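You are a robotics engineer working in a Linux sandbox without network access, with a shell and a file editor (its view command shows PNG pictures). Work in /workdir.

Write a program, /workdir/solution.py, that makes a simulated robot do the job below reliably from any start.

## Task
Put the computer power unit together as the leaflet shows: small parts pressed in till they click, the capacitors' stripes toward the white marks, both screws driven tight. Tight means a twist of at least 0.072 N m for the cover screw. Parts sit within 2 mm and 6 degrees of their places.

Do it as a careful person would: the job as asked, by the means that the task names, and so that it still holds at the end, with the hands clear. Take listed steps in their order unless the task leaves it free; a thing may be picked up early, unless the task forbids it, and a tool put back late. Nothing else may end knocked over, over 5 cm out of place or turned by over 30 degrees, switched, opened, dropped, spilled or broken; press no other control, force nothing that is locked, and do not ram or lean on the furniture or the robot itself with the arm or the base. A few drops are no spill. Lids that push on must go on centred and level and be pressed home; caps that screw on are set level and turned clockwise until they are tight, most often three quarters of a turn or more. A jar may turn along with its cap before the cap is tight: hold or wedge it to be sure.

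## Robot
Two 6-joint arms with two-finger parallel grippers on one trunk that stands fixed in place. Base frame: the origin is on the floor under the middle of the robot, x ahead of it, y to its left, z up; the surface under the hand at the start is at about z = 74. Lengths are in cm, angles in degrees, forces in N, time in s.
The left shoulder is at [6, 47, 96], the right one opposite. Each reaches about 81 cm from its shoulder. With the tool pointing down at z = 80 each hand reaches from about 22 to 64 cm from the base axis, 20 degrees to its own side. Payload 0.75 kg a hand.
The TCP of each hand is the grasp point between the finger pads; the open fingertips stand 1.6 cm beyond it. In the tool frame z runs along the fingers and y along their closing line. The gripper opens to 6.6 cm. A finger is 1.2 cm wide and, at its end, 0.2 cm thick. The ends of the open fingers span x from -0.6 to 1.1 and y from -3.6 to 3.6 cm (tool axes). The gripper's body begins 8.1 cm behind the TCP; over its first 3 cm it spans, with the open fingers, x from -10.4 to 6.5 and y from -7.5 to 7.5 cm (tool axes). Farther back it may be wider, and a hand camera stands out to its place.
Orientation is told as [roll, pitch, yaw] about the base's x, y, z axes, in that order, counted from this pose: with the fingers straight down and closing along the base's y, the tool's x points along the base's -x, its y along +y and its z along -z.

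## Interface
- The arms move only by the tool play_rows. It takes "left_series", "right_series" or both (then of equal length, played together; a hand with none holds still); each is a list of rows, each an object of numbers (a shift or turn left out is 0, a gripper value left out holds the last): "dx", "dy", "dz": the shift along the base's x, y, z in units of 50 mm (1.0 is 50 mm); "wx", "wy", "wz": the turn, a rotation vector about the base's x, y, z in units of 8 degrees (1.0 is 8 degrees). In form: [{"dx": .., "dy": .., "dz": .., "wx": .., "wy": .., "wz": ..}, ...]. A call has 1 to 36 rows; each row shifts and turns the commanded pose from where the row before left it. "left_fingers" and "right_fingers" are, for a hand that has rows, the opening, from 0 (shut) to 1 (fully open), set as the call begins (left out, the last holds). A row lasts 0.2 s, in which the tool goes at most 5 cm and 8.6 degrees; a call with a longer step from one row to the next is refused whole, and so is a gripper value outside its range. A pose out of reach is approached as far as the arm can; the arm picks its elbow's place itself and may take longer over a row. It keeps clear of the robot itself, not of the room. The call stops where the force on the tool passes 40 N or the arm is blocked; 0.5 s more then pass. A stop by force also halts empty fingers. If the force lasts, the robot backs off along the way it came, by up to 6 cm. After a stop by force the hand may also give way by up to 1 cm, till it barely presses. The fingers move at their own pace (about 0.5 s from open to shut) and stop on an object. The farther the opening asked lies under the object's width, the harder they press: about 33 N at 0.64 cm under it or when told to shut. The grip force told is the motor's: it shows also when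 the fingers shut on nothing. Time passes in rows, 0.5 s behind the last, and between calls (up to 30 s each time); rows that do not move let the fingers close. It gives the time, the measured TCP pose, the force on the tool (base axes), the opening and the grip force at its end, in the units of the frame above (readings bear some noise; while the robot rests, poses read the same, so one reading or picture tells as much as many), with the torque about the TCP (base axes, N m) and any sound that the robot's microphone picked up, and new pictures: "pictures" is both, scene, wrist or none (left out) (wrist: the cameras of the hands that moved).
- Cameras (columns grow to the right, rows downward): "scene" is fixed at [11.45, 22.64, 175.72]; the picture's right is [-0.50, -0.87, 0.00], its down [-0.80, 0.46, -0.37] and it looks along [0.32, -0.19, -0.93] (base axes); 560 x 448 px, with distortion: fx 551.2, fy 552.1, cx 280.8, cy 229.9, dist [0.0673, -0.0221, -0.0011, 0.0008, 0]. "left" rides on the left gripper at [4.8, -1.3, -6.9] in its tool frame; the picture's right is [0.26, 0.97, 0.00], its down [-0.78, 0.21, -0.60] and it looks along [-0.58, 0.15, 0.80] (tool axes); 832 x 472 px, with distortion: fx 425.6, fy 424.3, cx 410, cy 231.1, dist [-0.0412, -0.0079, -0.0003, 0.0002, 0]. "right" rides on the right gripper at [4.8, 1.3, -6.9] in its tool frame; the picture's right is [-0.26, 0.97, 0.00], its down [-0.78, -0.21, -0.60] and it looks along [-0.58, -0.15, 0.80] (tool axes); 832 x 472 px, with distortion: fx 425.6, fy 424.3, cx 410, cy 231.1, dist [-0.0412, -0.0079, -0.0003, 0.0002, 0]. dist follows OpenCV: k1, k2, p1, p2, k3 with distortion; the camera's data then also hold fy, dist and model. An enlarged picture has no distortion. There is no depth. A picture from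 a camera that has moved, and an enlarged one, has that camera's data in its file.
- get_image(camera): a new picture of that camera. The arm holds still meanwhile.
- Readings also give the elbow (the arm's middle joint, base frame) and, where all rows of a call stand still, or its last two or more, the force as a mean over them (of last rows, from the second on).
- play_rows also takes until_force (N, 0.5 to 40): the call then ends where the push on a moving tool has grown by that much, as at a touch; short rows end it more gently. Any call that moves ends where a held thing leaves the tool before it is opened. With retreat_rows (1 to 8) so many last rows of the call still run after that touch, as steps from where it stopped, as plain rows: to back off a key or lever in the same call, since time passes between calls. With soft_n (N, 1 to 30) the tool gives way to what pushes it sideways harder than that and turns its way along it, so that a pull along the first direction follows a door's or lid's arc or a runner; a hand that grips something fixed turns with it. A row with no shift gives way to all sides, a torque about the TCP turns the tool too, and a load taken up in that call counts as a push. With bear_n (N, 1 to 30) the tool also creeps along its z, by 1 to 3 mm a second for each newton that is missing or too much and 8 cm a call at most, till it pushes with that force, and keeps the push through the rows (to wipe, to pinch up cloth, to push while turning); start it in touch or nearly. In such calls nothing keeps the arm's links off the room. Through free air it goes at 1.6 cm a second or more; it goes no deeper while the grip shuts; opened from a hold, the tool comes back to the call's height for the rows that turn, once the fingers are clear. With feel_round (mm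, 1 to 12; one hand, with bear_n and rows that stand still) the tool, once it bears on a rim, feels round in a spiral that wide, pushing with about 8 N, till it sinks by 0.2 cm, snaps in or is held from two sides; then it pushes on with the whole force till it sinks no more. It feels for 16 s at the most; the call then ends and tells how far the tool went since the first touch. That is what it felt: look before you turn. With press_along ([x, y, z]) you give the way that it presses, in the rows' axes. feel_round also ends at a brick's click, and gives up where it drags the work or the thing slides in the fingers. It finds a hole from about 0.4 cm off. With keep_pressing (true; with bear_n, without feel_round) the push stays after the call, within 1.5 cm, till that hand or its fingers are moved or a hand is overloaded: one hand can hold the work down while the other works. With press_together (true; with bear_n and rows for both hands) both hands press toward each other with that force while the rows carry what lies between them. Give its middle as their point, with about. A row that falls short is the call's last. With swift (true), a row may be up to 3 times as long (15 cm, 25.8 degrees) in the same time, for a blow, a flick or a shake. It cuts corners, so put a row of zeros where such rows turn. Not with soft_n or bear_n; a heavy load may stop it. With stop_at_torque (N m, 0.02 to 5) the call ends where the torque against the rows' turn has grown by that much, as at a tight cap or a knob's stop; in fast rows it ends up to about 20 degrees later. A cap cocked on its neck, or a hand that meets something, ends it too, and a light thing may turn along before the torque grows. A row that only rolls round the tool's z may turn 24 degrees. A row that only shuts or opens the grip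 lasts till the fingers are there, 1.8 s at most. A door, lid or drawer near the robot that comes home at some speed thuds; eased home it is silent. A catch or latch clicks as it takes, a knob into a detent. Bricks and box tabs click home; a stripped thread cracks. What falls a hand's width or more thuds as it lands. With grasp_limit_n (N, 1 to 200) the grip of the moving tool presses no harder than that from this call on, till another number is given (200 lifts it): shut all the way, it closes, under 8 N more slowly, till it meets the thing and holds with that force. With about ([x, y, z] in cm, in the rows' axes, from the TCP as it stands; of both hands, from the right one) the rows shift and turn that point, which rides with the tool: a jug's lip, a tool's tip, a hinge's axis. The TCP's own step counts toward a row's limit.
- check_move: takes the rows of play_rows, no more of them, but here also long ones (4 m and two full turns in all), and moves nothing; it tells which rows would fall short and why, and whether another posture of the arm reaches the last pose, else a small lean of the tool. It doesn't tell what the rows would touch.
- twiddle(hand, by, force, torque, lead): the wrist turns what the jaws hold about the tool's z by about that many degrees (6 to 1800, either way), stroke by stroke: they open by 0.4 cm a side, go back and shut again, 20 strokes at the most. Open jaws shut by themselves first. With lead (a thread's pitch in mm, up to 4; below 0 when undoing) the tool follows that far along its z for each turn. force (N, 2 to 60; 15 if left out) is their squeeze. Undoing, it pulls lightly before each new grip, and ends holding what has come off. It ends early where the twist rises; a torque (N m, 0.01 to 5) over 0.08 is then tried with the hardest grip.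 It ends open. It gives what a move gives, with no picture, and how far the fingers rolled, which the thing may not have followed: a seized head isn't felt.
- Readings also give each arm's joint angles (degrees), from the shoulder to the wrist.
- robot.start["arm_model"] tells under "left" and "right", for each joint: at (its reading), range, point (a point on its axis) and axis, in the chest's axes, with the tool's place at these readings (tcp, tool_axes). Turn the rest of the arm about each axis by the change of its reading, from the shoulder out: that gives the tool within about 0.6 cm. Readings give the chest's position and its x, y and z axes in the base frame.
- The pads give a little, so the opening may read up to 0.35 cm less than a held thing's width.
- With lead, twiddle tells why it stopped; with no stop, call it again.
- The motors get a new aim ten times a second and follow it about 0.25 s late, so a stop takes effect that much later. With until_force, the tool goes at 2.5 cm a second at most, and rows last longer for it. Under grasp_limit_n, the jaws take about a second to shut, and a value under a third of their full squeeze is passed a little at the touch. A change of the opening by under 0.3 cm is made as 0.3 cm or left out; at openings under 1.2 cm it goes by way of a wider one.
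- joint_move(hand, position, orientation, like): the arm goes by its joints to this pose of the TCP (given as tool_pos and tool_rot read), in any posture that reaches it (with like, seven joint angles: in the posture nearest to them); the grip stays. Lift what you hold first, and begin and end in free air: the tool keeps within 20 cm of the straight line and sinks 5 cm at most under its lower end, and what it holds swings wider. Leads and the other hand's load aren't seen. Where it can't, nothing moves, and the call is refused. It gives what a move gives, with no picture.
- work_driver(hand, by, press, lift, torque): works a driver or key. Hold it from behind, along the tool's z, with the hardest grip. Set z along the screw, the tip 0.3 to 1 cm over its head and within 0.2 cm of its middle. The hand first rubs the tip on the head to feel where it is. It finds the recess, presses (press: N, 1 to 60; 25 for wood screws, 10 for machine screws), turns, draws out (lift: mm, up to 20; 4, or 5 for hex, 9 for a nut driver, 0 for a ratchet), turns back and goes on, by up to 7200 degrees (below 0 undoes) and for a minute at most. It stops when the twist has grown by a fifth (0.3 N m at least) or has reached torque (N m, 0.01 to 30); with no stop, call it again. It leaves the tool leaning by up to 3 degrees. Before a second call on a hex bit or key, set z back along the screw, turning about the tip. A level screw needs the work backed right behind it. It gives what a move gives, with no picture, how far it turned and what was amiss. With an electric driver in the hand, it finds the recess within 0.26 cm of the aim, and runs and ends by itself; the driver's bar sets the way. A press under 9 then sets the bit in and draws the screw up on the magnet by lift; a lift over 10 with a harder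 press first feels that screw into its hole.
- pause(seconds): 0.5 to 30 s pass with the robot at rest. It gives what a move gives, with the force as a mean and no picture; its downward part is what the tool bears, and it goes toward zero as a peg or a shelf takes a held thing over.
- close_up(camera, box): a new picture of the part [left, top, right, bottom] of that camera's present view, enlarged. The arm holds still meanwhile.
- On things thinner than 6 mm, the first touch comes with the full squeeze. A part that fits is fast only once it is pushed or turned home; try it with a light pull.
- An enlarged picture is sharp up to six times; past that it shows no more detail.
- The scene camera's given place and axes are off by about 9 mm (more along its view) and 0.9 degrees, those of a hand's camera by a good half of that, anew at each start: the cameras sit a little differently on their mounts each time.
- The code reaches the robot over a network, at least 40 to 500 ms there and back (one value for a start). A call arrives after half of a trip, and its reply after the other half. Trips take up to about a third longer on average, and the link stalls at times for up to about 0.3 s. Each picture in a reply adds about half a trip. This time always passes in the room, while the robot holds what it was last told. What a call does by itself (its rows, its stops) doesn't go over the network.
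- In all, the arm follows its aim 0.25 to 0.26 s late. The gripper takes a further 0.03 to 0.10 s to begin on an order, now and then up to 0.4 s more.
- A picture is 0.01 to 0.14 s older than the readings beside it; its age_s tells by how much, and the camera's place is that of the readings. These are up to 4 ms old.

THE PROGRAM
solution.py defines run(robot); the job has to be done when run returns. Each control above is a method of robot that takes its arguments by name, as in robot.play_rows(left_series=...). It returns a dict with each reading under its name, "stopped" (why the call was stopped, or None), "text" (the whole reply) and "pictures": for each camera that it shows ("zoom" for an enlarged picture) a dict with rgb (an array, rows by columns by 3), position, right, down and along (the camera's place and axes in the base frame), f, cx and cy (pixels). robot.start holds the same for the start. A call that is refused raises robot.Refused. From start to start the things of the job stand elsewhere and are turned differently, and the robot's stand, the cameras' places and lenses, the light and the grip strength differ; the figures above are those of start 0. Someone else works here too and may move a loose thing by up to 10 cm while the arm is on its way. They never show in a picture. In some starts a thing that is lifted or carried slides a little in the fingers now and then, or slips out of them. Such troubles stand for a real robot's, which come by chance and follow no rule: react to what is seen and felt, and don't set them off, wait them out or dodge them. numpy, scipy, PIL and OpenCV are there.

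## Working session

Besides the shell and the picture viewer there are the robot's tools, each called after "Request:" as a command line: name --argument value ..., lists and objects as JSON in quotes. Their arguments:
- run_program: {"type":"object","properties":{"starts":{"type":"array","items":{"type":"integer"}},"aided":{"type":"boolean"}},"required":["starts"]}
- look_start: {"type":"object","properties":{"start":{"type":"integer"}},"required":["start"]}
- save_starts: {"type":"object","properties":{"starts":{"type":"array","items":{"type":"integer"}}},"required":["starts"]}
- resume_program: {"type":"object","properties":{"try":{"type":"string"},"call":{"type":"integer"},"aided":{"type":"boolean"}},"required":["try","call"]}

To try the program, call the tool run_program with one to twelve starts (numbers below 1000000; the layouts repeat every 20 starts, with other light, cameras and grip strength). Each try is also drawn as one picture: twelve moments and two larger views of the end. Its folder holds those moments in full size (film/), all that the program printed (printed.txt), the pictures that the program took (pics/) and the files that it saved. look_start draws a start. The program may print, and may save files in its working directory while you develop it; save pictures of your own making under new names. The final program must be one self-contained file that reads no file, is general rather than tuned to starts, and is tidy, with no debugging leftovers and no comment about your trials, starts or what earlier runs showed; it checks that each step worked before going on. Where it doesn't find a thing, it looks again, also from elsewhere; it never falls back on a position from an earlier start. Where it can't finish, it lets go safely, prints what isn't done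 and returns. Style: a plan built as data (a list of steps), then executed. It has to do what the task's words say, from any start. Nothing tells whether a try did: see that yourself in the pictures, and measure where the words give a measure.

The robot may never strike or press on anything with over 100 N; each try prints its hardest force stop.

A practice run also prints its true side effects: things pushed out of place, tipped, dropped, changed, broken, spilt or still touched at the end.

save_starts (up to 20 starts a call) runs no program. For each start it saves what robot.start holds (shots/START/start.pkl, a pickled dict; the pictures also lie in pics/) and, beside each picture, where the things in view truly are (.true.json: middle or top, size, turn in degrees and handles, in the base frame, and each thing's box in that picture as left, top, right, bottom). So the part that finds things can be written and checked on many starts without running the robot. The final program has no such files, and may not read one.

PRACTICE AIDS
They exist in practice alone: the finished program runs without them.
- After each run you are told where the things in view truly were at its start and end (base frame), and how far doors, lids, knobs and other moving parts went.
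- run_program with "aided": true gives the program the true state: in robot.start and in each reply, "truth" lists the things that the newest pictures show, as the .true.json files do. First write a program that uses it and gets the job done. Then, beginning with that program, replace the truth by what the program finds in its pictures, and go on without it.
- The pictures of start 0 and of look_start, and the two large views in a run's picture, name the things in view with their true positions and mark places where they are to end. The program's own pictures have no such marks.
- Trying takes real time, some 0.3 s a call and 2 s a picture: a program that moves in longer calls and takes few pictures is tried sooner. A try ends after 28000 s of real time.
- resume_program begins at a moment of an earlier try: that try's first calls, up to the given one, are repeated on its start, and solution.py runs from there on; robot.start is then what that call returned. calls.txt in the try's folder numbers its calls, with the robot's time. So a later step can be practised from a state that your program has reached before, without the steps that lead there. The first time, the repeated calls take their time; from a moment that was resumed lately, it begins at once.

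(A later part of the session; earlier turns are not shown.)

```bash
cd /workdir && cat src/l_screws.py
```

```text
# ---------------------------------------------------------------- screws
# The fingertips run a screw down, which takes many turns; the driver then tightens it. Both work
# in clockwise strokes about the screw's axis, with the hand leaning where the screw is far away.

HEADINGS = np.arange(0, 360, 5)
SPINS = np.array([pose(rotation=turn(angle * Z)) for angle in HEADINGS])
COVER_TOP, SHANK, HEAD_TOP, PITCH, FREE_RUN = 7.76, 1.18, 1.56, 0.07, 2300
TUBE_MOUTH, HANDLE_HEIGHT, HANDLE_WIDTH, DRIVER_LEAN = 7.54, 16.3, 3.3, 55
DRIVING_FORCE, TIGHT_TWIST = 10, 0.25
Stroke = namedtuple('Stroke', 'cost first span')


def about(centre, angle, hold):
    """The tool pose that a hold has on an upright axis through centre, at a heading."""
    return pose(centre, turn(angle * Z)) @ hold


def heading_costs(arm, terrain, centre, hold, opening, lift=1.0):
    """How awkward a hold is at each of the headings. A joint that whirls, or an arm at full stretch, is hard to steer."""
    tools = pose(centre) @ SPINS @ hold
    joints, cost = arm.joints_for(tools), stance_costs(arm, terrain, tools, opening, lift)
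    with np.errstate(invalid='ignore'):
        jump, stretch = np.abs(joints - np.roll(joints, 1, 0)).max(1), joints[:, 2] - UPPER_ARM_BEND
        return np.where(jump < 20, cost + (jump / 12)**2 + (np.maximum(22 - stretch, 0) / 2.5)**2, np.inf)


def best_stroke(costs, spans, haste):
    """The stroke that best weighs an easy way and an easy start against a long span."""
    strokes = []
    for span in spans:
        total = np.mean([np.roll(costs, k) for k in range(span // 5 + 1)], 0) + 1.5 * costs + haste / span
        strokes.append(Stroke(total.min(), HEADINGS[np.argmin(total)], span))
    return min(strokes)


def swing(arm, centre, hold, start, end, point=None, force=0.0):
    """Turn a hold about an upright axis from one heading to another, bearing down with a point of the hand if told."""
    angles = np.linspace(start, end, int(abs(end - start) / 6) + 2)[1:]
    path = arm.joints_for(np.array([about(centre, angle, hold) for angle in angles]))
    return arm.follow(path, force > 0, np.array([bearing(arm, point, force, joints) for joints in path]) if force else None)


def hole_of(scene, name):
    """The cover's hole that a screw stands in, in the cover's axes."""
    return np.sign(scene.beliefs[name].mean[0, 3] * SCREW_HOLE[0]) * np.array([*SCREW_HOLE, 0])


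def reckon_screw(scene, name, turned):
    """Believe a screw to stand in its hole, as deep as that many degrees have taken it."""
    height = COVER_TOP - SHANK + max(FREE_RUN - turned, 0) / 360 * PITCH
    scene.put(name, 'cover', scene.pose_of('cover') @ pose(hole_of(scene, name) + height * Z), (0.03, 0.03, 0.05, 0.5, 0.5, 0.5))


def finger_hold(lean):
    """The tool pose for pinching a head on the z axis with the fingertips on z = 0, and the point that pinches."""
    rotation, pinch = tool_rotation(0, lean), FINGERTIP + lean / 70 * X
    rise = (0.5 - abs(lean) / 70) * abs(math.sin(math.radians(lean)))
    return pose(rise * Z - rotation @ pinch, rotation), pinch


def run_down(scene, name):
    """Turn a screw in with the fingertips till it is finger-tight; they slip on it from then on."""
    def centre(height):
        return carry(scene.pose_of('cover'), hole_of(scene, name) + (COVER_TOP + height) * Z)

    def offer(arm, terrain, lean):
        stroke = best_stroke(heading_costs(arm, terrain, centre(0.5), finger_hold(lean)[0], 2.2), range(50, 171, 20), 300)
        return stroke.cost + (lean / 30)**2, stroke, arm, lean

    terrains = [(arm, scene.terrain(arm, [name])) for arm in scene.arms.values()]
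    offers = [offer(arm, terrain, lean) for arm, terrain in terrains for lean in (0, 15, -15, 25, -25, 35, -35)]
    cost, (_, first, span), arm, lean = min(offers, key=lambda entry: entry[0])
    if np.isinf(cost):
        raise Trouble(f'no hand can turn the {name}')
    (hold, pinch), turned, misses = finger_hold(lean), 0.0, 0
    travel(scene, arm, about(centre(2.5), first, hold), 2.2)
    while turned < 1.15 * FREE_RUN:
        reckon_screw(scene, name, turned)
        scene.look(arm, scene.outline_of(name, 1.0), not turned)
        trim(arm, about(centre(0.3), first, hold), pinch, 0.08, 0.25)
        lower(arm, about(centre(-0.2), first, hold), pinch, 2)
        arm.set_opening(0.0, 4)
        gained = 0.0
        if 0.6 < arm.opening < 1.0:
            swing(arm, centre(-0.05), hold, first, first - span, pinch, 2.0)
            gained = span + tip_error(arm, about(centre(0), first - span, hold), pinch)[5]
        arm.set_opening(2.2, 3)
        swing(arm, centre(0.6), hold, first - gained, first)
        turned, misses = turned + max(gained - 5, 0), 0 if gained > 20 else misses + 1
        if misses > 5:
            raise Trouble(f'the fingers get no grip on the {name}')
    glide(arm, about(centre(3.0), first, hold))
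    reckon_screw(scene, name, turned)
    return True


class Driver(Hold):
    """The screwdriver, held aslant in the right hand. The left hand's camera watches its tip."""

    def __init__(self, scene, angle):
        """Take the driver from its tube, at a heading that is a given one to within quarter turns, or at any."""
        arm, handle = scene.arms['right'], HANDLE_HEIGHT * Z
        scene.loosen('driver', spread_of(0.2, 0.2, 0.05, 1.5, 1.5, 0))
        if go_and_see(scene, [arm], carry(scene.pose_of('driver'), handle), 24, [Z - Y, Z - X]):
            scene.look(arm, scene.outline_of('driver', 2.0), True, 'driver')
        hold, place = pose(handle, tool_rotation(0, DRIVER_LEAN)) @ pose(-0.2 * X), scene.pose_of('driver')
        costs = heading_costs(arm, scene.terrain(arm), place[:3, 3], hold, 5.0, TUBE_MOUTH + 4)
        if angle is not None:
            costs += (wrapped(4 * (HEADINGS - angle)) / 8)**2
        self.helper, self.taken_at = scene.arms['left'], HEADINGS[np.argmin(costs)]
        tool = about((0, 0, 0), self.taken_at - heading(place[:3, 0]), hold)
        super().__init__(scene, arm, 'driver', Grasp(tool, handle, tool[:3, 1], HANDLE_WIDTH, HANDLE_WIDTH, 0))
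        self.pick()

    def grips(self):
        return HANDLE_WIDTH - 1.2 < self.arm.opening < HANDLE_WIDTH + 0.25

    def tip(self):
        return self.in_hand()[:3, 3]

    def hold(self):
        """The tool pose that stands the driver upright on the origin."""
        up = self.in_hand()[:3, 2]
        across = unit(Y - up * up[1])
        rotation = np.array([np.cross(across, up), across, up])
        return pose(-rotation @ self.tip(), rotation)

    def look(self, target, shift, wide=False):
        """Look at the tip and a target under it, allowing that the driver has shifted so much in the hand."""
        scene, arm = self.scene, self.arm
        arm.crept(arm.read, scene.robot.pause(seconds=0.5))
        if not self.grips():
            raise Trouble('the driver has slipped')
        scene.loosen('driver', self.doubt(self.in_hand(), shift) + spread_of(0.03, 0.03, 0.03, 0.1, 0.1, 0.1))
        around = np.vstack([target + corners(*[(-1.5, 1.5)] * 3), scene.pose_of('driver')[:3, 3] + 3 * Z])
        share, count = scene.look(self.helper, around, wide, 'driver').support('driver')
        if share < 0.45 and count > 10:
            raise Trouble('the driver has turned in the fingers')

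    def watch(self, target):
        """Bring the helper's camera to see the tip over a target from two sides in turn."""
        scene, helper = self.scene, self.helper
        slants = [turn(angle * Z) @ X + rise * Z for angle in range(45, 200, 22) for rise in (0.7, 1.2)]
        choices = sorted(((cost + penalty, tool) for distance, penalty in ((28, 0), (38, 0), (48, 6))
                          for cost, _, tool in viewpoints(scene, helper, target, distance, slants)), key=lambda choice: choice[0])
        ways = [unit((tool @ helper.mount)[:3, 3] - target) for _, tool in choices]
        pairs = [(choices[j][0] + choices[k][0] + 40 * max(ways[j] @ ways[k] - 0.8, 0), k, j)
                 for j, k in itertools.combinations_with_replacement(range(len(choices)), 2)]
        scene.loosen('driver', spread_of(0.2, 0.2, 0.2, 0.5, 0.5, 0.1))
        for shift, k in zip((0.7, 0.0), min(pairs, default=())[1:]):
            carry_to(scene, helper, choices[k][1], FULL_OPENING)
            helper.unsettle(0.2)
            self.look(target, shift, True)

    def seat(self, head, angle):
        """Lower the tip into the recess of the head that head() locates, and press on it."""
        def goal(height):
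            return about(head() + height * Z, angle, self.hold())

        for _ in range(6):
            for height in (0.35, 0.15):
                trim(self.arm, goal(height), self.tip(), 0.07, 0.2)
                self.look(head(), 0.03)
            lower(self.arm, goal(-0.45), self.tip())
            self.look(head(), 0.1)
            miss = self.scene.pose_of('driver')[:3, 3] - head()
            if norm(miss[:2]) < 0.15 and -0.45 < miss[2] < 0.05:
                self.arm.follow([self.arm.joints] * 3, True, np.array([bearing(self.arm, self.tip(), DRIVING_FORCE)] * 3))
                self.look(head(), 0.3)
                return
            glide(self.arm, goal(0.8))
            self.look(head(), 0.15)
        raise Trouble('the driver does not find the recess')

    def twists(self, centre, first, span, force):
        """Turn clockwise in small steps, as far as the arm reaches; yields each heading and the twist read there."""
        hold = self.hold()
        for angle in range(first - 5, first - span - 1, -5):
            if not self.arm.joints_for(about(centre, angle, hold))[2] > UPPER_ARM_BEND + 8:
                return
            swing(self.arm, centre, hold, angle + 5, angle, self.tip(), force)
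            yield angle, self.arm.reply['right_moment'][2]

    def stroke(self, head):
        """Drive a screw by one stroke; returns whether it came tight, and how far the hand turned.

        The joints' friction shows in the twist, so the stroke is first made in free air.
        """
        scene, arm = self.scene, self.arm
        costs = heading_costs(arm, scene.terrain(arm), head() + 0.5 * Z, self.hold(), HANDLE_WIDTH)
        cost, first, span = best_stroke(costs, range(30, 131, 10), 400)
        if np.isinf(cost):
            raise Trouble('the driver does not reach the screw')
        travel(scene, arm, about(head() + 1.5 * Z, first, self.hold()))
        idle = dict(self.twists(head() + 1.5 * Z, first, span, 0.0))
        swing(arm, head() + 1.5 * Z, self.hold(), min(idle, default=first), first)
        self.watch(head())
        self.seat(head, first)
        park(scene, self.helper)
        tight, angle, before = False, first, 0.0
        for angle, twist in self.twists(head() - 0.3 * Z, first, first - min(idle, default=first), DRIVING_FORCE):
            twist -= max(idle[angle], np.median(list(idle.values())))
            tight, before = min(twist, before + 0.1) > TIGHT_TWIST, twist
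            if tight:
                break
        swing(arm, head() - 0.3 * Z, self.hold(), angle, angle + 10, self.tip(), 3.0)
        self.draw_out(angle + 10)
        return tight, first - angle

    def draw_out(self, angle):
        """Lift the bit out of the recess, turning it to and fro under a growing pull if it sticks."""
        arm, start = self.arm, self.scene.pose_of('driver')[:3, 3]
        for count in range(8):
            arm.ease()
            goal = about(start + (0.9 + 0.4 * count) * Z, angle - 4 * (count % 2), self.hold())
            arm.follow(straight(arm, arm.tool(), goal, 0.3), True)
            if self.scene.pose_of('driver')[2, 3] > start[2] + 0.6:
                glide(arm, shifted(arm.tool(), 1.2 * Z))
                return
        raise Trouble('the bit does not come out of the screw')

    def put_aside(self):
        """Stand the driver in its tube, turned as it was. If it has slipped out, it is looked for there."""
        scene, arm, stand = self.scene, self.arm, np.array([*DRIVER_STAND, 0])
        if self.has_lost():
            scene.put('driver', 'world', self.rest, HELD_READY['driver'][1])
            return

        def goal(height):
            return about(stand + height * Z, self.taken_at, self.hold())

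        travel(scene, arm, goal(TUBE_MOUTH + 1.5))
        self.watch(stand + TUBE_MOUTH * Z)
        for _ in range(4):
            trim(arm, goal(TUBE_MOUTH + 0.6), self.tip(), 0.1)
            lower(arm, goal(TUBE_MOUTH - 0.9), self.tip())
            self.look(stand + TUBE_MOUTH * Z, 0.1)
            miss = scene.pose_of('driver')[:3, 3] - stand
            if norm(miss[:2]) < 0.6 and miss[2] < TUBE_MOUTH - 0.4:
                break
            glide(arm, goal(TUBE_MOUTH + 1.0))
            self.look(stand + TUBE_MOUTH * Z, 0.3)
        else:
            raise Trouble('the driver does not find its tube')
        park(scene, self.helper)
        glide(arm, goal(0.7))
        lower(arm, goal(-0.1), self.tip())
        self.let_go('world')
        glide(arm, shifted(arm.tool(), 4.0 * Z))


def tighten(scene, name):
    """Drive a screw till its twist rises.

    The bit takes the cross only every quarter turn. Where a stroke is shorter than that, the driver
    is taken anew, so that the next stroke goes on where the last one ended.
    """
    angle = None

    def attempt(scene):
        nonlocal angle
        driver = scene.hold or Driver(scene, angle)
        for _ in range(4):
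            tight, span = driver.stroke(lambda: carry(scene.pose_of(name), HEAD_TOP * Z))
            if tight or span < 100:
                break
        angle = driver.taken_at + span - 10
        return tight

    persist(scene, attempt)
```

```bash
cd /workdir && cat src/i_grasp.py && cat dev/x1.py
```

```text
# ---------------------------------------------------------------- choosing grasps

# The fingers close on point along one of the axes, or turned from it by one of the skews about the way up.
# Their tips go one of the depths past it, with the pads off centre by one of the slides, and they lean
# about the closing line by up to lean. They need a span between them, and end up a width apart.
# A bulky part blocks the camera's view unless the hand leans so that the camera looks down past it.
Grip = namedtuple('Grip', 'point axes width depths lean slides up skews bulky', defaults=((0.0,), Z, (0,), False))
Grasp = namedtuple('Grasp', 'tool point axis width span cost')
Move = namedtuple('Move', 'arm grasp target final')

BESIDE_STRIPE = [turn(angle * Z) @ Y for angle in (0, -15, 15, -30, 30, -45, 45)]
GRIPS = {
    'board': [Grip((-0.09, -0.64, 2.9), [X], 2.92, (0.7,), 45)],
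    'fuse': [Grip((0, 0, 0), [turn(angle * Y) @ X for angle in (0, -10, 10, -20, 20)], 0.62, (0.45, 0.2), 30)],
    'choke': [Grip((0, 0, 1.95), [X], 2.66, (0.5, 0.25, 0.1), 45), Grip((0, 0, 2.75), [Y], 1.1, (1.05, 0.75, 0.5), 30)],
    'card': [Grip((0, 0, 3.7), [X], 0.52, (0.7, 0.14), 45)],
    'capacitor': [Grip((0, 0, 3.0), BESIDE_STRIPE, 2.14, (0.6, 0.35), 45)],
    'fan': [Grip((0, 0, 7.5), [Y], 2.52, (0.5, 0.25), 45)],
    'cover': [Grip((0, 0, 8.7), [X], 4.25, (0.65, 0.45), 37.5, bulky=True)],
    'screw': [Grip((0, 0, 1.33), [X], 0.9, (0.3, 0.2), 0, (0.0, -0.3, 0.3))],
}
PAD_MIDDLE, FINGER_END, LEAST_PLAY = 0.3, 1.6, 0.35
FINGERTIP = np.array([PAD_MIDDLE, 0, FINGER_END])
STEEPEST_LEAN, RESTAGING, CRAMPED = 60, 2.5, 5.0
COVER_SEAT = (0, 0, 0.73)


def is_upright(place):
    return place[2, 2] > 0.9


def grips_on(kind, place, rough):
    """The grips on a part. One that lies can also be taken across and along, or roughly so."""
    grips, mesh, up = GRIPS[kind], MESHES[kind], place[2, :3]
    if is_upright(place):
        return grips
    across, along = unit(np.cross(up, Z)), unit(Z - up * up[2])
    points = surface_points(mesh, 2000)[0]
    near = points[np.abs(points[:, 2] - grips[0].point[2]) < 0.8]
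    top = grips[0]._replace(axes=[across], width=np.ptp(near @ across), lean=STEEPEST_LEAN, up=up)
    ends = top._replace(point=mesh.middle, axes=[along], width=np.ptp(mesh.points @ along))
    if not rough:
        return [*grips, top, ends]
    spots = [top.point] + [(0, 0, 2.0), (0, 0, 0.9)] * (kind == 'capacitor')
    rolled = [turn(angle * along) @ across for angle in range(-21, 22, 7)]
    return [*(top._replace(point=spot, axes=rolled, depths=(0.35, 0.2, 0.05), skews=range(-40, 41, 8)) for spot in spots),
            ends._replace(depths=(0.1, -0.05, -0.2), slides=(-0.3, 0.0, 0.3))]


def grasps_of(kind, place, rough=False):
    """Poses of the tool in a part's own axes."""
    grasps = []
    for grip in grips_on(kind, place, rough):
        leans = np.arange(-grip.lean, grip.lean + 1, 7.5)
        for axis, lean, sign, skew in itertools.product(grip.axes, leans, (1, -1), grip.skews):
            side, along = sign * axis, turn(lean * axis) @ unit(axis * (axis @ grip.up) - grip.up)
            rotation = turn(skew * grip.up) @ np.c_[np.cross(side, along), side, along]
            span = grip.width + MESHES[kind].radius * abs(skew) / 72
            for (rank, depth), slide in itertools.product(enumerate(grip.depths), grip.slides):
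                tool = pose(grip.point - rotation @ (FINGERTIP + (slide, 0, -depth)), rotation)
                cost = 0.3 * rank + abs(slide) + (skew / 20)**2 + 16 * grip.bulky * max(-rotation[2, 0], 0)
                grasps.append(Grasp(tool, np.array(grip.point), side, grip.width, span, cost))
    return grasps


def grasp_costs(arm, terrain, places, grasps, lift):
    """How awkward each grasp is for a part at each of these places; infinite where it cannot be."""
    tools = places[:, None] @ np.array([grasp.tool for grasp in grasps])
    leans = np.degrees(np.arccos(np.clip(-tools[..., 2, 2], -1, 1)))
    cost = (leans / 45)**4 + (leans / 60)**2 + (tools[..., 2, 1] / 0.4)**2
    cost[(leans > STEEPEST_LEAN + 5) | (np.abs(tools[..., 2, 1]) > 0.4)] = np.inf
    for tool in arm.failed_poses:
        cost[(np.abs(tools - tool)[..., :3].max((-1, -2)) < 0.1) & (np.abs(tools - tool)[..., 3].max(-1) < 1.5)] += 3
    spans = np.array([grasp.span for grasp in grasps]) + np.zeros(cost.shape)
    for span in np.unique(spans):
        rows, columns = np.nonzero(np.isfinite(cost) & (spans == span))
        for first in range(0, len(rows), 2000):
            mine = rows[first:first + 2000], columns[first:first + 2000]
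            cost[mine] += stance_costs(arm, terrain, tools[mine], min(span + 2 * LEAST_PLAY, FULL_OPENING), lift)
    return cost


def stance_costs(arm, terrain, tools, opening, lift):
    """How awkward and how cramped each of a stack of tool poses is, to be held and to be lifted from."""
    joints = arm.joints_for(tools)
    cost = 0.5 * (strain(joints) + strain(arm.joints_for(tools + lift * np.outer(np.r_[Z, 0], (0, 0, 0, 1)))))
    outline = hand_outline(opening)
    fine = np.flatnonzero(np.isfinite(cost))
    cost[fine[terrain.forearm_clearance(arm, joints[fine]) < 0]] = np.inf
    cramped = np.flatnonzero(np.isfinite(cost))
    for extra, penalty in ((2, 0.3), (1, 1.0), (0, 4.0), (-1, np.inf)):
        raised = outline - np.outer(outline[:, 3] == 0, (0, 0, 0.8 * (MARGINS[max(extra, 0)] - MARGINS[0]), 0))
        cramped = cramped[terrain.clearance(tools[cramped], raised, extra) < 0]
        cost[cramped] += penalty
    return cost


def staging_places(kind, terrain, place):
    """Poses in which a part can be set down on free stretches of the bench: as it rests now, or stood up."""
    rests = [lying(kind, place[:3, :3])] * (not is_upright(place)) + [rest for rest in LOOSE[kind][1] if is_upright(rest)]
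    free = cv2.distanceTransform(np.uint8(np.abs(terrain.heights) < 0.05), cv2.DIST_L2, 3) * terrain.CELL
    free, places = np.minimum(cv2.blur(free, (5, 5)), 4.5), []
    points = surface_points(MESHES[kind], 60)[0]
    while True:
        _, room, _, (column, row) = cv2.minMaxLoc(free)
        if room < 1.8:
            return np.array(places).reshape(-1, 4, 4)
        cv2.circle(free, (column, row), 55, 0, -1)
        spot = (*(terrain.CORNER + terrain.CELL * np.array([row, column])), 0)
        for place in [pose(spot, turn(yaw * Z)) @ rest for rest in rests for yaw in range(0, 360, 20)]:
            if terrain.grown[(2, *terrain.cells(carry(place, points)))].max() < 0.8 * MARGINS[2] + 0.05:
                places.append(place)


def costs_for_both(scene, places, grasps, lift=3.0, **changes):
    """The costs of grasps for the left arm and, in further columns, for the right one."""
    return np.hstack([grasp_costs(arm, scene.terrain(arm, **changes), places, grasps, lift) for arm in scene.arms.values()])


def roomy_opening(grasp):
    """How far the fingers open for a grasp where nothing is in their way."""
    return min(1.3 * grasp.span + 1.3, FULL_OPENING)


def cheapest_move(scene, here, grasps, targets, ways, finals):
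    """The cheapest of some ways, by target and grasp, that keeps the arm off the robot's body; None if there is none."""
    for _ in range(150):
        row, column = np.unravel_index(np.argmin(ways), ways.shape)
        arm, grasp = list(scene.arms.values())[column // len(grasps)], grasps[column % len(grasps)]
        if np.isinf(ways[row, column]):
            break
        if abs(arm.opening - roomy_opening(grasp)) > 0.3:
            arm.set_opening(roomy_opening(grasp))
        if not arm.may_reach(arm.joints_for(here @ grasp.tool)):
            ways[:, column] = np.inf
        elif not arm.may_reach(arm.joints_for(targets[row] @ grasp.tool)):
            ways[row, column] = np.inf
        else:
            return Move(arm, grasp, targets[row], row < finals)
    return None


def plan_move(scene, name, goals, lift):
    """The first move on the cheapest way of a part to one of its goals, set down in between where need be."""
    def onward(place):
        return 0 if is_upright(place) or kind in ('screw', 'card') else np.inf

    kind, here = kind_of(name), scene.pose_of(name)
    grasps = grasps_of(kind, here)
    taking = np.tile([grasp.cost for grasp in grasps], len(SIDES))
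    start = costs_for_both(scene, here[None], grasps)[0] + taking
    ends = costs_for_both(scene, goals, grasps, lift, without=[name], added=[(MESHES[kind], goals[0])])
    targets, ways = goals, start + ends + onward(here)
    if start.min() > CRAMPED and not is_upright(here):
        return None
    if ways.min() > start.min() + ends.min() + RESTAGING:
        places = staging_places(kind, scene.terrain(scene.arms['left'], [name]), here)
        stops = costs_for_both(scene, places, grasps, without=[name])
        stops += 0.01 * np.linalg.norm(places[:, :3, 3] - here[:3, 3], axis=1)[:, None]
        again = stops + taking + RESTAGING
        rest = direct = (again + ends.min(0)).min(1) + [onward(place) for place in places]
        for _ in range(2):
            rest = np.minimum(direct, (again + (stops + rest[:, None]).min(0, initial=np.inf)).min(1))
        targets, ways = np.vstack([goals, places]), np.vstack([ways, start + stops + rest[:, None]])
    return cheapest_move(scene, here, grasps, targets, ways, len(goals))


def plan_fetch(scene, name):
    """The easiest way just to take a part up, if there is one."""
    here = scene.pose_of(name)
    grasps = grasps_of(kind_of(name), here) + grasps_of(kind_of(name), here, True)
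    ways = costs_for_both(scene, here[None], grasps) + np.tile([grasp.cost for grasp in grasps], len(SIDES))
    return cheapest_move(scene, here, grasps, [here], ways, 0)


def handiness(scene, name, places):
    """For each place, the cost of the easiest square grasp on a part there once the unit is shut."""
    shut = [(MESHES['cover'], scene.pose_of('case') @ pose(COVER_SEAT))]
    gone = [name, 'board', 'fan', 'cover']
    return np.array([costs_for_both(scene, place[None], grasps_of(kind_of(name), place), without=gone, added=shut).min()
                     for place in places])
def pushing(arm,point,F):
    effect = lever(arm.tool()[:3, :3] @ point) @ arm.jacobian()
    return np.degrees(np.array(F,float)@effect[:3]) / 100 / STIFFNESS
def rel(S):
    T=inverse(S.pose_of('board'))@S.pose_of('fuse'); return '(%.2f %.2f %.2f|%.1f %.1f)'%(*(T[:3,3]-(*FUSE_CLIPS,1.07)),*turn_vector(T)[[0,2]])
def experiment(S):
    H=S.hold; a=H.arm; rest=a.joints+a.lead-a.push; p0=carry(a.tool(),H.pinch)
    for F in [(0,0,-12),(0,6,-12),(0,-6,-12),(0,12,-12),(0,-12,-12),(0,12,-18),(0,-12,-18),(0,0,-20),(0,0,-26)]:
        a.play([rest+pushing(a,H.pinch,F)]*3)
        H.see([S.outline_of('fuse',1.5)],False,2.0)
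        builtins.print(F,carry(a.tool(),H.pinch)-p0,a.force,rel(S),a.clicked)
        if a.clicked: break
```

```bash
cd /workdir && cat src/c_models.py | head -120; cat runs/047*/printed.txt | tail -20
```

```text
# ---------------------------------------------------------------- the kit
# The world's origin is the middle of the work board's top, with x away from the
# robot. Each part is drawn as it stands in the finished unit.


BOARD_HOLES = [(-5.61, 4.05), (-5.61, -4.05), (1.83, 4.05), (5.61, -4.05)]
BOARD_SEAT = (0, 0.64, 1.08)
RINGS = [(4.35, 2.67), (4.35, -0.84)]
CHOKE_SOCKET = (-0.57, 2.96)
CARD_SLOT = (-3.38, -0.93)
FUSE_CLIPS = (-5.29, 1.37)
SCREW_HOLE = (-4.83, 6.47)
SPARE_RINGS = [(-5.99, 13.96), (-5.99, 19.97)]
SPARE_SOCKET = (-6.0, 26.5)
SCREW_STANDS = [(-9.01, -13.51), (-9.01, -18.51)]
DRIVER_STAND = (-9.03, -31.04)
FAN_SLOT = (-2.2, -5.99)


def flared_ring(at, foot, top, height, paint):
    """A ring; foot and top give its inner and outer radius."""
    return lathe([(foot[1], 0), (top[1], height), (top[0], height), (foot[0], 0)], paint, (*at, 0))


def tray(at, levels, paint):
    """An oblong socket; levels give half sizes and height, up the outside and down the inside."""
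    points = np.array([(sx * a, sy * b, z) for a, b, z in levels for sx, sy in ((1, -1), (1, 1), (-1, 1), (-1, -1))])
    faces = [(len(points) - 4, len(points) - 3, len(points) - 2), (len(points) - 4, len(points) - 2, len(points) - 1)]
    for a in range(len(points) - 4):
        b = a // 4 * 4 + (a + 1) % 4
        faces += [(a, b, b + 4), (a, b + 4, a + 4)]
    return [(points + (*at, 0), np.array(faces), paint)]


def leaf(half_width, levels, paint):
    """A bent strip; levels give its inner x, outer x and height."""
    return [solid for low, high in zip(levels, levels[1:]) for solid in
            hull([(x, y, level[2]) for level in (low, high) for x in level[:2] for y in (-half_width, half_width)], paint)]


def mirrored(solids):
    return [(points * (1, -1, 1), faces[:, ::-1], paint) for points, faces, paint in solids]


def bench_solids():
    solids = box((-15, 15), (-38, 38), (-1.15, 0), 'brown')
    solids += twice(sheet_at((14.16, 14.25), (-36, 36), 0.01, 'line'))
    solids += twice(sheet_at((-13, 13), (37.15, 37.25), 0.01, 'line'))
    fence = box((7.37, 8.07), (-7.57, 7.57), (0, 0.54), 'grey')
    fence += box((-8.08, 8.08), (7.62, 8.32), (0, 0.47), 'grey')
    solids += placed(twice(fence), (1, 0, 0))
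    solids += placed(twice(box((-4, 4), (2.24, 3.21), (0, 1.12), 'grey')), (6, 16.97, 0))
    for at in SPARE_RINGS:
        solids += flared_ring(at, (1.16, 1.35), (1.3, 1.43), 0.4, 'grey')
    solids += tray(SPARE_SOCKET, [(1.46, 1.07, 0), (1.47, 1.08, 0.68), (1.47, 1.08, 0.68), (1.22, 0.78, 0.22)], 'grey')
    bracket = box((4.07, 4.38), (0.52, 1.63), (0, 0.78), 'grey') + box((3.26, 4.38), (1.33, 1.63), (0, 0.78), 'grey')
    solids += placed(twice(bracket + mirrored(bracket)), (6.03, 27.99, 0))
    for at in SCREW_STANDS:
        solids += flared_ring(at, (0.22, 0.51), (0.22, 0.66), 0.64, 'grey')
    solids += flared_ring(DRIVER_STAND, (0.59, 1.29), (0.76, 1.3), 7.54, 'grey')
    clip = twice(leaf(0.25, [(0.39, 0.52, 0), (0.39, 0.52, 1.11), (0.45, 0.55, 1.36)], 'steel'))
    stop = leaf(0.31, [(1.72, 1.82, 0), (1.72, 1.82, 1.24), (1.75, 1.85, 1.37)], 'steel')
    solids += placed(twice(placed(clip, (0, 1.3, 0)) + placed(stop, rotation=90 * Z)), (-11.49, 17, 0))
    wall = leaf(1.42, [(0.36, 0.59, 0), (0.36, 0.59, 1.88)], 'grey')
    stop = leaf(0.43, [(1.74, 1.97, 0), (1.74, 1.97, 0.75)], 'grey')
    floor = box((-0.4, 0.4), (-1.75, 1.75), (0, 0.28), 'label')
    return solids + placed(twice(wall + placed(stop, rotation=90 * Z)) + floor, (-11.51, 26.51, 0))


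def case_solids():
    solids = box((-7.21, 7.21), (-7.3, 7.3), (0, 0.19), 'steel')
    outline = [(6.94, 0), (6.94, 7.72), (6.61, 8.31)]
    solids += twice(hull([(s * x, y, z) for x, z in outline for s in (-1, 1) for y in (7.29, 7.51)], 'steel'))
    solids += sheet_at((-6.52, 6.52), (-4.26, 5.53), 0.27, 'ivory')
    for x, y in BOARD_HOLES:
        peg = [(0.46, 0.32), (0.46, 0.92), (0.2, 0.92), (0.2, 1.52), (0.08, 1.87), (0, 1.87)]
        solids += lathe(peg, 'white', (x, y + BOARD_SEAT[1], 0), 12)
    tab = placed(box((-0.9, 0.9), (-0.91, 0.82), (-0.200, 0), 'steel') + dot(0, 0, 0.01, 0.27, 'hole'), (0, 0, 8.29))
    solids += twice(placed(tab, (*SCREW_HOLE, 0)))
    guide = placed(leaf(1.38, [(4.11, 4.32, 0.14), (4.11, 4.32, 4.43), (4.2, 4.38, 4.92)], 'black'), (0, -0.01, 0))
    lip = leaf(0.53, [(1.44, 1.62, 0.23), (1.44, 1.62, 4.57), (1.5, 1.64, 4.97)], 'black')
    guide += placed(lip, (3.83, 0, 0), 90 * Z)
    solids += placed(guide + [(p * (-1, 1, 1), f[:, ::-1], c) for p, f, c in guide], (*FAN_SLOT, 0))
    solids += rounded_box((3.04, 6.2), (-7.75, -5.6), (2.04, 4.4), 0.19, 'black')
    return solids + box((3.84, 5.38), (-7.8, -7.53), (5.37, 6.38), 'red')


def board_solids():
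    solids = box((-6.15, 6.15), (-4.6, 4.6), (-0.26, 0), 'ochre')
    for x, y in BOARD_HOLES:
        solids += dot(x, y, 0.01, 0.24, 'hole')
    for x, y in RINGS:
        solids += patch([(x - 1.33, y, 0.01), (x - 2.18, y + 0.75, 0.01), (x - 2.18, y - 0.75, 0.01)], 'white')
        solids += flared_ring((x, y), (1.19, 1.32), (1.24, 1.36), 0.47, 'black')
    solids += tray(CHOKE_SOCKET, [(1.38, 0.91, 0), (1.41, 1.01, 0.63), (1.41, 0.9, 0.63), (1.18, 0.76, 0.06)], 'ivory')
    solids += tray(CARD_SLOT, [(0.39, 1.77, 0), (0.42, 1.92, 0.71), (0.42, 1.92, 0.71), (0.13, 1.72, 0.05)], 'ivory')
    clip = twice(leaf(0.25, [(0.38, 0.51, 0), (0.38, 0.51, 1.12), (0.44, 0.53, 1.32)], 'brass'))
    stop = leaf(0.3, [(1.71, 1.81, 0), (1.71, 1.81, 1.0), (1.74, 1.83, 1.24)], 'brass')
    solids += placed(twice(placed(clip, (0, 1.3, 0)) + placed(stop, rotation=90 * Z)), (*FUSE_CLIPS, 0))
    solids += rounded_box((-1.55, 1.37), (-1.75, 0.47), (0.53, 3.93), 0.150, 'yellow')
    solids += rounded_box((-1.22, 0.98), (-2.12, 0.83), (0.24, 3.86), 0.100, 'slate')
    solids += box((-1.36, 1.16), (-2.13, 0.76), (0, 0.42), 'black')
    solids += box((-4.57, 4.66), (-3.83, -3.55), (0, 4.22), 'steel')
    for x in np.linspace(-4.48, 4.58, 12):
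        solids += box((x - 0.090, x + 0.090), (-4.54, -3.86), (0, 4.2), 'steel')
    for x in (-1.21, 1.22):
        solids += box((x - 0.48, x + 0.48), (-3.51, -3.18), (0.31, 2.01), 'black')
    for x, y in ((-5.29, -1.84), (-4.99, -2.84)):
        solids += post(x, y, 0.35, (0, 0.82), 'blue', 16) + dot(x, y, 1.12, 0.38, 'silver')
    return solids


def fuse_solids():
    end = post(0, 0, 0.32, (0.98, 1.71), 'steel', 16)
    solids = post(0, 0, 0.31, (-0.98, 0.98), 'ivory', 16) + end + placed(end, rotation=180 * X)
    return placed(solids, rotation=90 * X)


def choke_solids():
    angles = np.linspace(-np.pi, np.pi, 11)
(0, 0, -12) [-0.01 -0.04 -0.02] [-3.01  4.39 22.03] (0.05 -0.09 0.21|-4.8 0.2) False
(0, 6, -12) [-0.01 -0.01 -0.05] [-4.51 -4.73 21.22] (0.04 -0.03 0.28|-6.6 0.0) False
(0, -6, -12) [ 0.   -0.12 -0.25] [-4.1  16.53 22.35] (0.05 -0.08 0.22|-6.6 0.2) False
(0, 12, -12) [ 0.03  0.18 -0.35] [-12.31  -4.5   17.68] (0.07 0.11 0.16|-4.2 0.7) False
(0, -12, -12) [-0.03 -0.06 -0.34] [-2.54 24.76 21.58] (0.05 -0.06 0.15|-4.8 1.0) False
(0, 12, -18) [ 0.03  0.17 -0.36] [-16.73   0.92  21.85] (0.09 0.14 0.18|-3.7 1.8) True
calls 12 pics 6 real 49 s, robot 43 s
```

```bash
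cd /workdir && cat src/g_scene.py; cat dev/full.py; cat dev/mk.py
```

```text
# ---------------------------------------------------------------- what is where

MESHES = {name: Mesh(solids) for name, solids in dict(
    bench=bench_solids(), case=case_solids(), board=board_solids(), fuse=fuse_solids(), choke=choke_solids(),
    card=card_solids(), capacitor=capacitor_solids(), fan=fan_solids(), cover=cover_solids(), screw=screw_solids(),
    driver=driver_solids(), finger=finger_solids(), finger2=mirrored(finger_solids()), knuckle=knuckle_solids(),
    knuckle2=mirrored(knuckle_solids())).items()}
LEAFLET = Mesh([solid for k in range(27) for solid in box((0.5 * k, 23), (-34, 34), (TABLE_LEVEL, k - 1), 'white')])
TRUNK = Mesh(box((-5, 17.2), (-62, 62), (70, 83.5), 'black'))
UNSEEN = Mesh(box((-15, 15), (-38, 42), (0, 9.3), 'black'))
ELBOW_ROOM = Mesh(post(0, 0, 8.0, (-8, 8), 'black'))
BENCH_HEIGHT = 75.2
TALL_PARTS = {'board', 'fan', 'cover'}

# Where the kit's holders keep their parts, and how closely.
HELD_READY = {
    'case': (pose((1, 0, 0)), (0.06, 0.06, 0.01, 0.05, 0.05, 0.5)),
    'board': (pose((6, 17.1, 1.36)), (0.1, 0.1, 0.03, 0.3, 0.3, 1)),
    'fuse': (pose((-11.5, 17, 1.1)), (0.03, 0.05, 0.03, 1, 0.1, 1)),
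    'card': (pose((-11.5, 26.5, 0.3)), (0.08, 0.05, 0.03, 1, 3, 2)),
    'driver': (pose((*DRIVER_STAND, 0)), (0.3, 0.3, 0.1, 3, 3, 0.1)),
}
LEAST_DOUBT = spread_of(0.01, 0.01, 0.01, 0.1, 0.1, 0.1)


def kind_of(name):
    return name.split()[0]


def finger_bodies(frame, opening, blind):
    return [Body(MESHES[name + suffix], frame, pose(sign * opening / 2 * Y), blind or name == 'knuckle')
            for name in ('finger', 'knuckle') for suffix, sign in (('', 1), ('2', -1))]


def locate_bench(views):
    """The pose of the work board in the base frame: the oblong that covers the most brown."""
    xs, ys = np.arange(-10, 110, 0.5), np.arange(-70, 80, 0.5)
    ground = np.stack(np.broadcast_arrays(xs[:, None], ys, BENCH_HEIGHT), -1)
    votes = np.zeros(ground.shape[:2], np.float32)
    for view in views:
        lit, hues = view.tones[..., 0] > 3.45, view.tones[..., 1:]
        hues = hues - np.median(hues[lit & (hues[..., 0] < np.median(hues[lit][:, 0]))], 0)
        brown = np.square((hues - (0.42, 0.04)) / (0.13, 0.05)).sum(-1) < 2.4
        pixels = view.project({'base': np.eye(4)}, ground)
        votes += look_up(np.float32(brown - 0.5 * (lit & (hues[..., 0] < 0.2))), pixels) * view.holds(pixels)
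    around = corners(*[np.arange(-45, 45.1, 0.5)] * 2, [0]).reshape(181, 181, 3)
    best = []
    for yaw in range(-12, 13, 2):
        outside = (np.abs(around @ turn(yaw * Z)[:, :2]) - (15, 38)).max(-1)
        shape = np.float32(2.0 * (outside < 0) - (outside < 4))
        _, score, _, (column, row) = cv2.minMaxLoc(cv2.filter2D(votes, -1, shape, borderType=cv2.BORDER_CONSTANT))
        best.append((score, xs[row], ys[column], yaw))
    _, x, y, yaw = max(best)
    return pose((x, y, BENCH_HEIGHT), turn(yaw * Z))


class Scene:
    """Beliefs about the parts, kept true by the pictures of the hand cameras."""

    def __init__(self, robot):
        self.robot = robot
        self.arms = {side: Arm(robot, side) for side in SIDES}
        self.beliefs = {name: Belief(name, 'world', place, spread_of(*doubt)) for name, (place, doubt) in HELD_READY.items()}
        self.taken_from = {name: place for name, (place, _) in HELD_READY.items()}
        self.last_seen, self.dropped, self.hold = {}, set(), None

    def pose_of(self, name):
        if name in self.beliefs:
            return self.pose_of(self.beliefs[name].parent) @ self.beliefs[name].mean
        return self.arms[name].tool() if name in self.arms else np.eye(4)

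    def poses(self):
        return {name: self.pose_of(name) for name in ['world', *self.arms, *self.beliefs]}

    def bodies(self, without=()):
        return [Body(MESHES['bench'], 'world')] + [
            Body(MESHES[kind_of(name)], name) for name in self.beliefs if name not in without]

    def put(self, name, parent, place, doubt):
        """Believe that a part lies at this place in the world and from now on rides on parent."""
        self.beliefs[name] = Belief(name, parent, inverse(self.pose_of(parent)) @ place, spread_of(*doubt))

    def forget(self, name):
        self.last_seen[name] = self.pose_of(name)
        del self.beliefs[name]

    def lose_track(self, name):
        """Forget a part that may have gone astray, so that it is searched for."""
        if not is_big(kind_of(name)) or self.beliefs[name].parent == 'world' and name != 'driver':
            self.forget(name)

    def loosen(self, name, spread):
        """Allow that a part has shifted since it was last seen."""
        self.beliefs[name] = self.beliefs[name]._replace(spread=self.beliefs[name].spread + spread)

    def terrain(self, arm, without=(), added=()):
        held = [name for name, belief in self.beliefs.items() if belief.parent in self.arms]
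        things = [(body.mesh, self.pose_of(body.frame)) for body in self.bodies([*held, *without])]
        leaflet_foot = max(16.5, *[carry(place, mesh.points)[:, 0].max() + 0.8 for mesh, place in things])
        things += [(LEAFLET, pose(leaflet_foot * X)), (TRUNK, arm.ends()[0])]
        things += [(UNSEEN, np.eye(4))] * bool(TALL_PARTS - set(self.beliefs))
        other = self.arms.get(self.beliefs['driver'].parent, arm)
        if other is not arm and 'driver' not in without:
            things += [(ELBOW_ROOM, pose(point)) for point in other.spine()]
        return Terrain([*things, *added])

    def view(self, arm, around=None):
        """A new picture from a hand's camera, enlarged to take in some points if they are given."""
        if around is None:
            picture = self.robot.get_image(camera=arm.side)['pictures'][arm.side]
        else:
            picture = self.robot.close_up(camera=arm.side, box=self.zoom_box(arm, around))['pictures']['zoom']
        arm.crept(arm.locate, camera_pose(picture) @ inverse(arm.told_mount))
        fingers = [body for hand in self.arms.values() for body in finger_bodies(hand.side, hand.gape(), True)]
        return View(picture, arm.side, arm.mount, fingers)

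    def zoom_box(self, arm, points):
        wide = self.robot.start['pictures'][arm.side]
        size = np.array(wide['rgb'].shape[1::-1])
        local = carry(inverse(arm.tool() @ arm.mount), points)
        pixels = wide['f'] * local[:, :2] / np.maximum(local[:, 2:], 2.0) + (wide['cx'], wide['cy'])
        low, high = np.clip(pixels.min(0), 0, size), np.clip(pixels.max(0), 0, size)
        half = size / 2 * np.clip(((high - low) / size).max(), 0.25, 1.0)
        middle = np.clip((low + high) / 2, half, size - half)
        return [int(value) for value in (*(middle - half), *(middle + half))]

    def fit(self, arm, views):
        return Fit(views, self.bodies(), self.poses(), [arm.belief(), *self.beliefs.values()])

    def adopt(self, arm, fit):
        arm.learn(fit.belief(arm.side))
        for name, old in self.beliefs.items():
            new = fit.belief(name, old.parent)
            self.beliefs[name] = new._replace(spread=new.spread + LEAST_DOUBT * (np.diag(new.spread) < 0.98 * np.diag(old.spread)))

    def look(self, arm, around=None, wide=True, focus=None, enough=0.55):
        """Bring the beliefs in line with new pictures: a wide one, and one enlarged around some points.

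        The part in focus is searched for more widely unless a large enough share of its edges is found.
        """
        views = [self.view(arm)] if wide else []
        if around is not None:
            views.append(self.view(arm, around))
        fit, doubt = self.fit(arm, views), arm.belief().spread
        if np.trace(doubt[:3, :3]) > 0.3**2:
            fit.search(arm.side, doubt, (8, 4))
        fit.refine(10, 6, 4)
        if not self.registered(fit):
            fit = self.fit(arm, views).search(arm.side, 9 * doubt, (8, 4)).refine(10, 6, 4)
        if focus and fit.support(focus)[0] < enough:
            axes = both(fit.poses[self.beliefs[focus].parent])
            slack = 16 * axes @ self.beliefs[focus].spread @ axes.T
            again = Fit(views, fit.bodies, fit.poses, fit.beliefs).search(focus, slack, (12, 6)).refine(8, 5, 4)
            fit = again if again.support(focus)[0] > fit.support(focus)[0] + 0.1 else fit
        if self.registered(fit):
            self.adopt(arm, fit)
        return fit

    @staticmethod
    def registered(fit):
        share, count = fit.support('world', *fit.riders('case'))
        return share > 0.5 or count < 40

    def outline_of(self, name, margin=0.0, place=None):
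        """The corners of a box around a part."""
        points = MESHES[kind_of(name)].points
        return carry(self.pose_of(name) if place is None else place, corners(*zip(points.min(0) - margin, points.max(0) + margin)))

    def calibrate_camera(self, arm):
        """Find where a camera sits on its hand from how the fingers show; returns a view with open fingers."""
        views = []
        for opening in (1.2, 2.6, 4.4, FULL_OPENING):
            arm.set_opening(opening)
            picture = self.robot.get_image(camera=arm.side)['pictures'][arm.side]
            views.append(View(picture, 'camera', np.eye(4), finger_bodies('hand', arm.opening, False)))
        belief = Belief('camera', 'hand', arm.mount, spread_of(0.5, 0.5, 0.5, 0.5, 0.5, 0.5))
        fit = Fit(views, [], {'hand': np.eye(4), 'camera': arm.mount}, [belief])
        fit.search('camera', belief.spread, (12, 6)).refine(20, 10, 6, 4)
        if fit.support()[0] < 0.6:
            raise Trouble(f'the {arm.side} camera does not show its fingers clearly')
        arm.mount = fit.poses['camera']
        return picture

    def register(self, arm, picture):
        """Find the work board in an arm's first picture, and with it the arm's place in the world."""
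        own = View(picture, 'base', arm.reading @ arm.mount)
        fixed = self.robot.get_image(camera='scene')['pictures']['scene']
        fixed = View(fixed, 'base', camera_pose(fixed))
        stands = [other.ends()[0] for other in self.arms.values() if other.errors.any()]
        stands += [inverse(locate_bench(views)) for views in ([own], [own, fixed], [fixed])]
        view, tries = View(picture, arm.side, arm.mount, finger_bodies(arm.side, arm.opening, True)), []
        for arm.stand in stands:
            fit = self.fit(arm, [view]).search(arm.side, arm.belief().spread, (16, 8, 4)).refine(12, 8, 5, 4)
            tries.append((fit.support()[0] * (fit.support()[1] > 150), arm.stand, fit))
            if tries[-1][0] > 0.7:
                break
        support, arm.stand, fit = max(tries, key=lambda entry: entry[0])
        if support < 0.58:
            raise Trouble(f'the {arm.side} camera does not show the work board')
        self.adopt(arm, fit)
        return fit
def short(T): return '(%.2f %.2f %.2f|%.0f %.0f %.0f)'%(*T[:3,3],*turn_vector(T))
import builtins
TRACE=[]
def print(*a,**k):
    t=' '.join(map(str,a)); TRACE.append(t)
    if not t.startswith(('  [','SNAP','Done','Not done','Setback: dropped')) and TRACE.count(t)==1: builtins.print(t[:1500 if 'Traceback' in t else 90],flush=True)
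def trace(robot):
    G=globals()
    def say(*a): print('  [%d t%.0f]'%(len(robot.log)+robot.base,next((r['time'] for n,k,r in reversed(robot.log) if 'time' in r),0)),*a,flush=True)
    def wrap(owner,name,tell):
        old=owner[name] if isinstance(owner,dict) else getattr(owner,name)
        def new(*a,**k):
            t=time.process_time(); r=old(*a,**k); m=tell(r,time.process_time()-t,*a,**k)
            if m: say(m)
            return r
        owner.__setitem__(name,new) if isinstance(owner,dict) else setattr(owner,name,new)
    def look(fit,t,S,arm,around=None,wide=True,focus=None,enough=0):
        s='look %s%s reg %.2f/%d'%(arm.side[0],'w'*wide+'z'*(around is not None),*fit.support('world',*fit.riders('case')))
        if focus: s+=' %s %.2f/%d %s'%(focus,*fit.support(focus),short(inverse(S.pose_of('case'))@S.pose_of(focus)))
        if focus and S.hold and S.hold.name==focus: s+=' ray %s'%unit(S.pose_of(focus)[:3,3]-(arm.tool()@arm.mount)[:3,3])
        return s+' pic %s'%fit.views[-1].index
    wrap(Scene,'look',look)
    wrap(Scene,'forget',lambda r,t,S,n:'FORGET '+n)
    wrap(G,'spot_part',lambda r,t,S,a,v,n:r and 'spotted %s %s'%(n,short(S.pose_of(n))))
    wrap(G,'spot_fallen',lambda r,t,S,v,T,n:'fallen %s %s %s up %s cpu %.0f'%(n,r,r and short(S.pose_of(n)),r and S.pose_of(n)[:3,2],t))
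    wrap(G,'plan_move',lambda m,t,S,n,*a:m and 'PLAN %s %s lean %.0f>%.0f w%.1f final %s to %s cpu %.0f'%(n,m.arm.side,*[math.degrees(math.acos(min(1,-(p@m.grasp.tool)[2,2]))) for p in (S.pose_of(n),m.target)],m.grasp.width,m.final,short(m.target),t))
    wrap(G,'trim',lambda r,t,a,g,p,*x:'trim left %s'%tip_error(a,g,p))
    wrap(G,'lower',lambda r,t,a,g,p,*x:'lower left %s F %s'%(tip_error(a,g,p),a.force))
    wrap(G,'press',lambda r,t,a,p,m:'pressed clicked %d'%a.clicked)
    wrap(G,'touch_down',lambda r,t,a,g,p:'touch left %s F %s'%(tip_error(a,g,p),a.force))
    wrap(Motors,'ease',lambda r,t,a:'ease at %s F %s'%(a.tool()[:3,3],a.force))
    wrap(Hold,'pick',lambda r,t,H:'picked %s opening %.2f'%(H.name,H.arm.opening))
    wrap(G,'plan_fetch',lambda m,t,S,n:m and 'FETCH %s %s %s w%.1f span %.1f'%(n,m.arm.side,short(S.pose_of(n)@m.grasp.tool),m.grasp.width,m.grasp.span))
    wrap(G,'travel',lambda r,t,S,a,g,o=None:'travel %s %s q %s cpu %.1f'%(a.side,short(a.tool()),np.round(a.joints).astype(int),t))
    wrap(G,'examine',lambda r,t,S,n:'examined %s %s'%(n,short(S.pose_of(n))))
    wrap(G,'sits_right',lambda r,t,S,a,n,f:'sits_right %s %s'%(r,short(S.beliefs[n].mean)))
    wrap(G,'best_stroke',lambda r,t,*a:len(a[1])>8 and 'stroke %s'%(r,))
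    wrap(G,'reckon_screw',lambda r,t,S,n,turned:'turned %.0f'%turned)
    wrap(Motors,'play',lambda r,t,a,*x,**k:(not r or 'heard' in a.reply['text']) and 'PLAY %s %s: %s'%(a.side,r,' | '.join(l for l in a.reply['text'].split('\n') if any(w in l for w in ('heard','stop','reach')))[:200]))
    tw=Driver.twists
    def twists(D,c,first,span,force):
        got=[]
        try:
            for x in tw(D,c,first,span,force): got.append(x[1]); yield x
        finally: say('twists from',first,'F',force,np.array(got))
    Driver.twists=twists
    wrap(Driver,'stroke',lambda r,t,*a:'STROKE %s'%(r,))
    wrap(Driver,'seat',lambda r,t,D,head,angle:'seated %s'%(D.scene.pose_of('driver')[:3,3]-head()))
def run(robot):
    robot=Recorder(robot); instrument(robot); trace(robot)
    try:
        if 'STATE' in globals(): S=restore(robot,STATE); pass
        else: S=Scene(robot)
        def snapped(k,f):
            def g(S,*a):
                try: f(S,*a)
                except Exception as e:
                    if not isinstance(e,Trouble): print(traceback.format_exc()[-900:])
                    raise
                snapshot(S,'s%d'%k)
            return g
        if 'experiment' in globals(): experiment(S)
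        else: carry_out(S,[(t,snapped(k,f),*a) for k,(t,f,*a) in enumerate(PLAN) if FIRST<=k<=LAST])
    except Exception: print(traceback.format_exc()[-1500:])
    robot.save(); open('trace.txt','w').write('\n'.join(TRACE)+'\n')
"""mk.py [RUN SNAP] [last]: traced build of solution.py; with RUN and SNAP (sK) it resumes after that plan step."""
import sys,pickle,glob,base64,zlib,subprocess
a=sys.argv[1:]; text=''; first=0; x=[p for p in a if p.endswith('.py')]; a=[p for p in a if p not in x]
if len(a)>=2:
    run,name=a[:2]; a=a[2:]
    R=pickle.load(open(sorted(glob.glob(f'/workdir/runs/{run}*'))[0]+'/rec.pkl','rb'))
    if name[0]=='m':
        call,first=map(int,name[1:].split(':')); base=call
        n=dict(state=pickle.load(open(sorted(glob.glob(f'/workdir/runs/{run}*'))[0]+f'/mid{call}.pkl','rb')))
    else:
        n=[n for n in R['notes'] if n['tag']=='snap' and n['name']==name][-1]
        base=R.get('base',0)+n['call']; first=int(name[1:])+1 if name[1:].isdigit() else 0
    text='import base64,zlib\nSTATE=pickle.loads(zlib.decompress(base64.b64decode(%r)))\nRecorder.base=%d\n'%(base64.b64encode(zlib.compress(pickle.dumps(n['state']))),base)
    print('resume at call',base)
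open('/workdir/dev/state.py','w').write(text+'FIRST,LAST=%d,%d\n'%(first,int(a[0]) if a else 99))
subprocess.run(['python3','build.py','dev/rec.py','dev/hooks.py','dev/state.py','dev/full.py',*x],cwd='/workdir')
```

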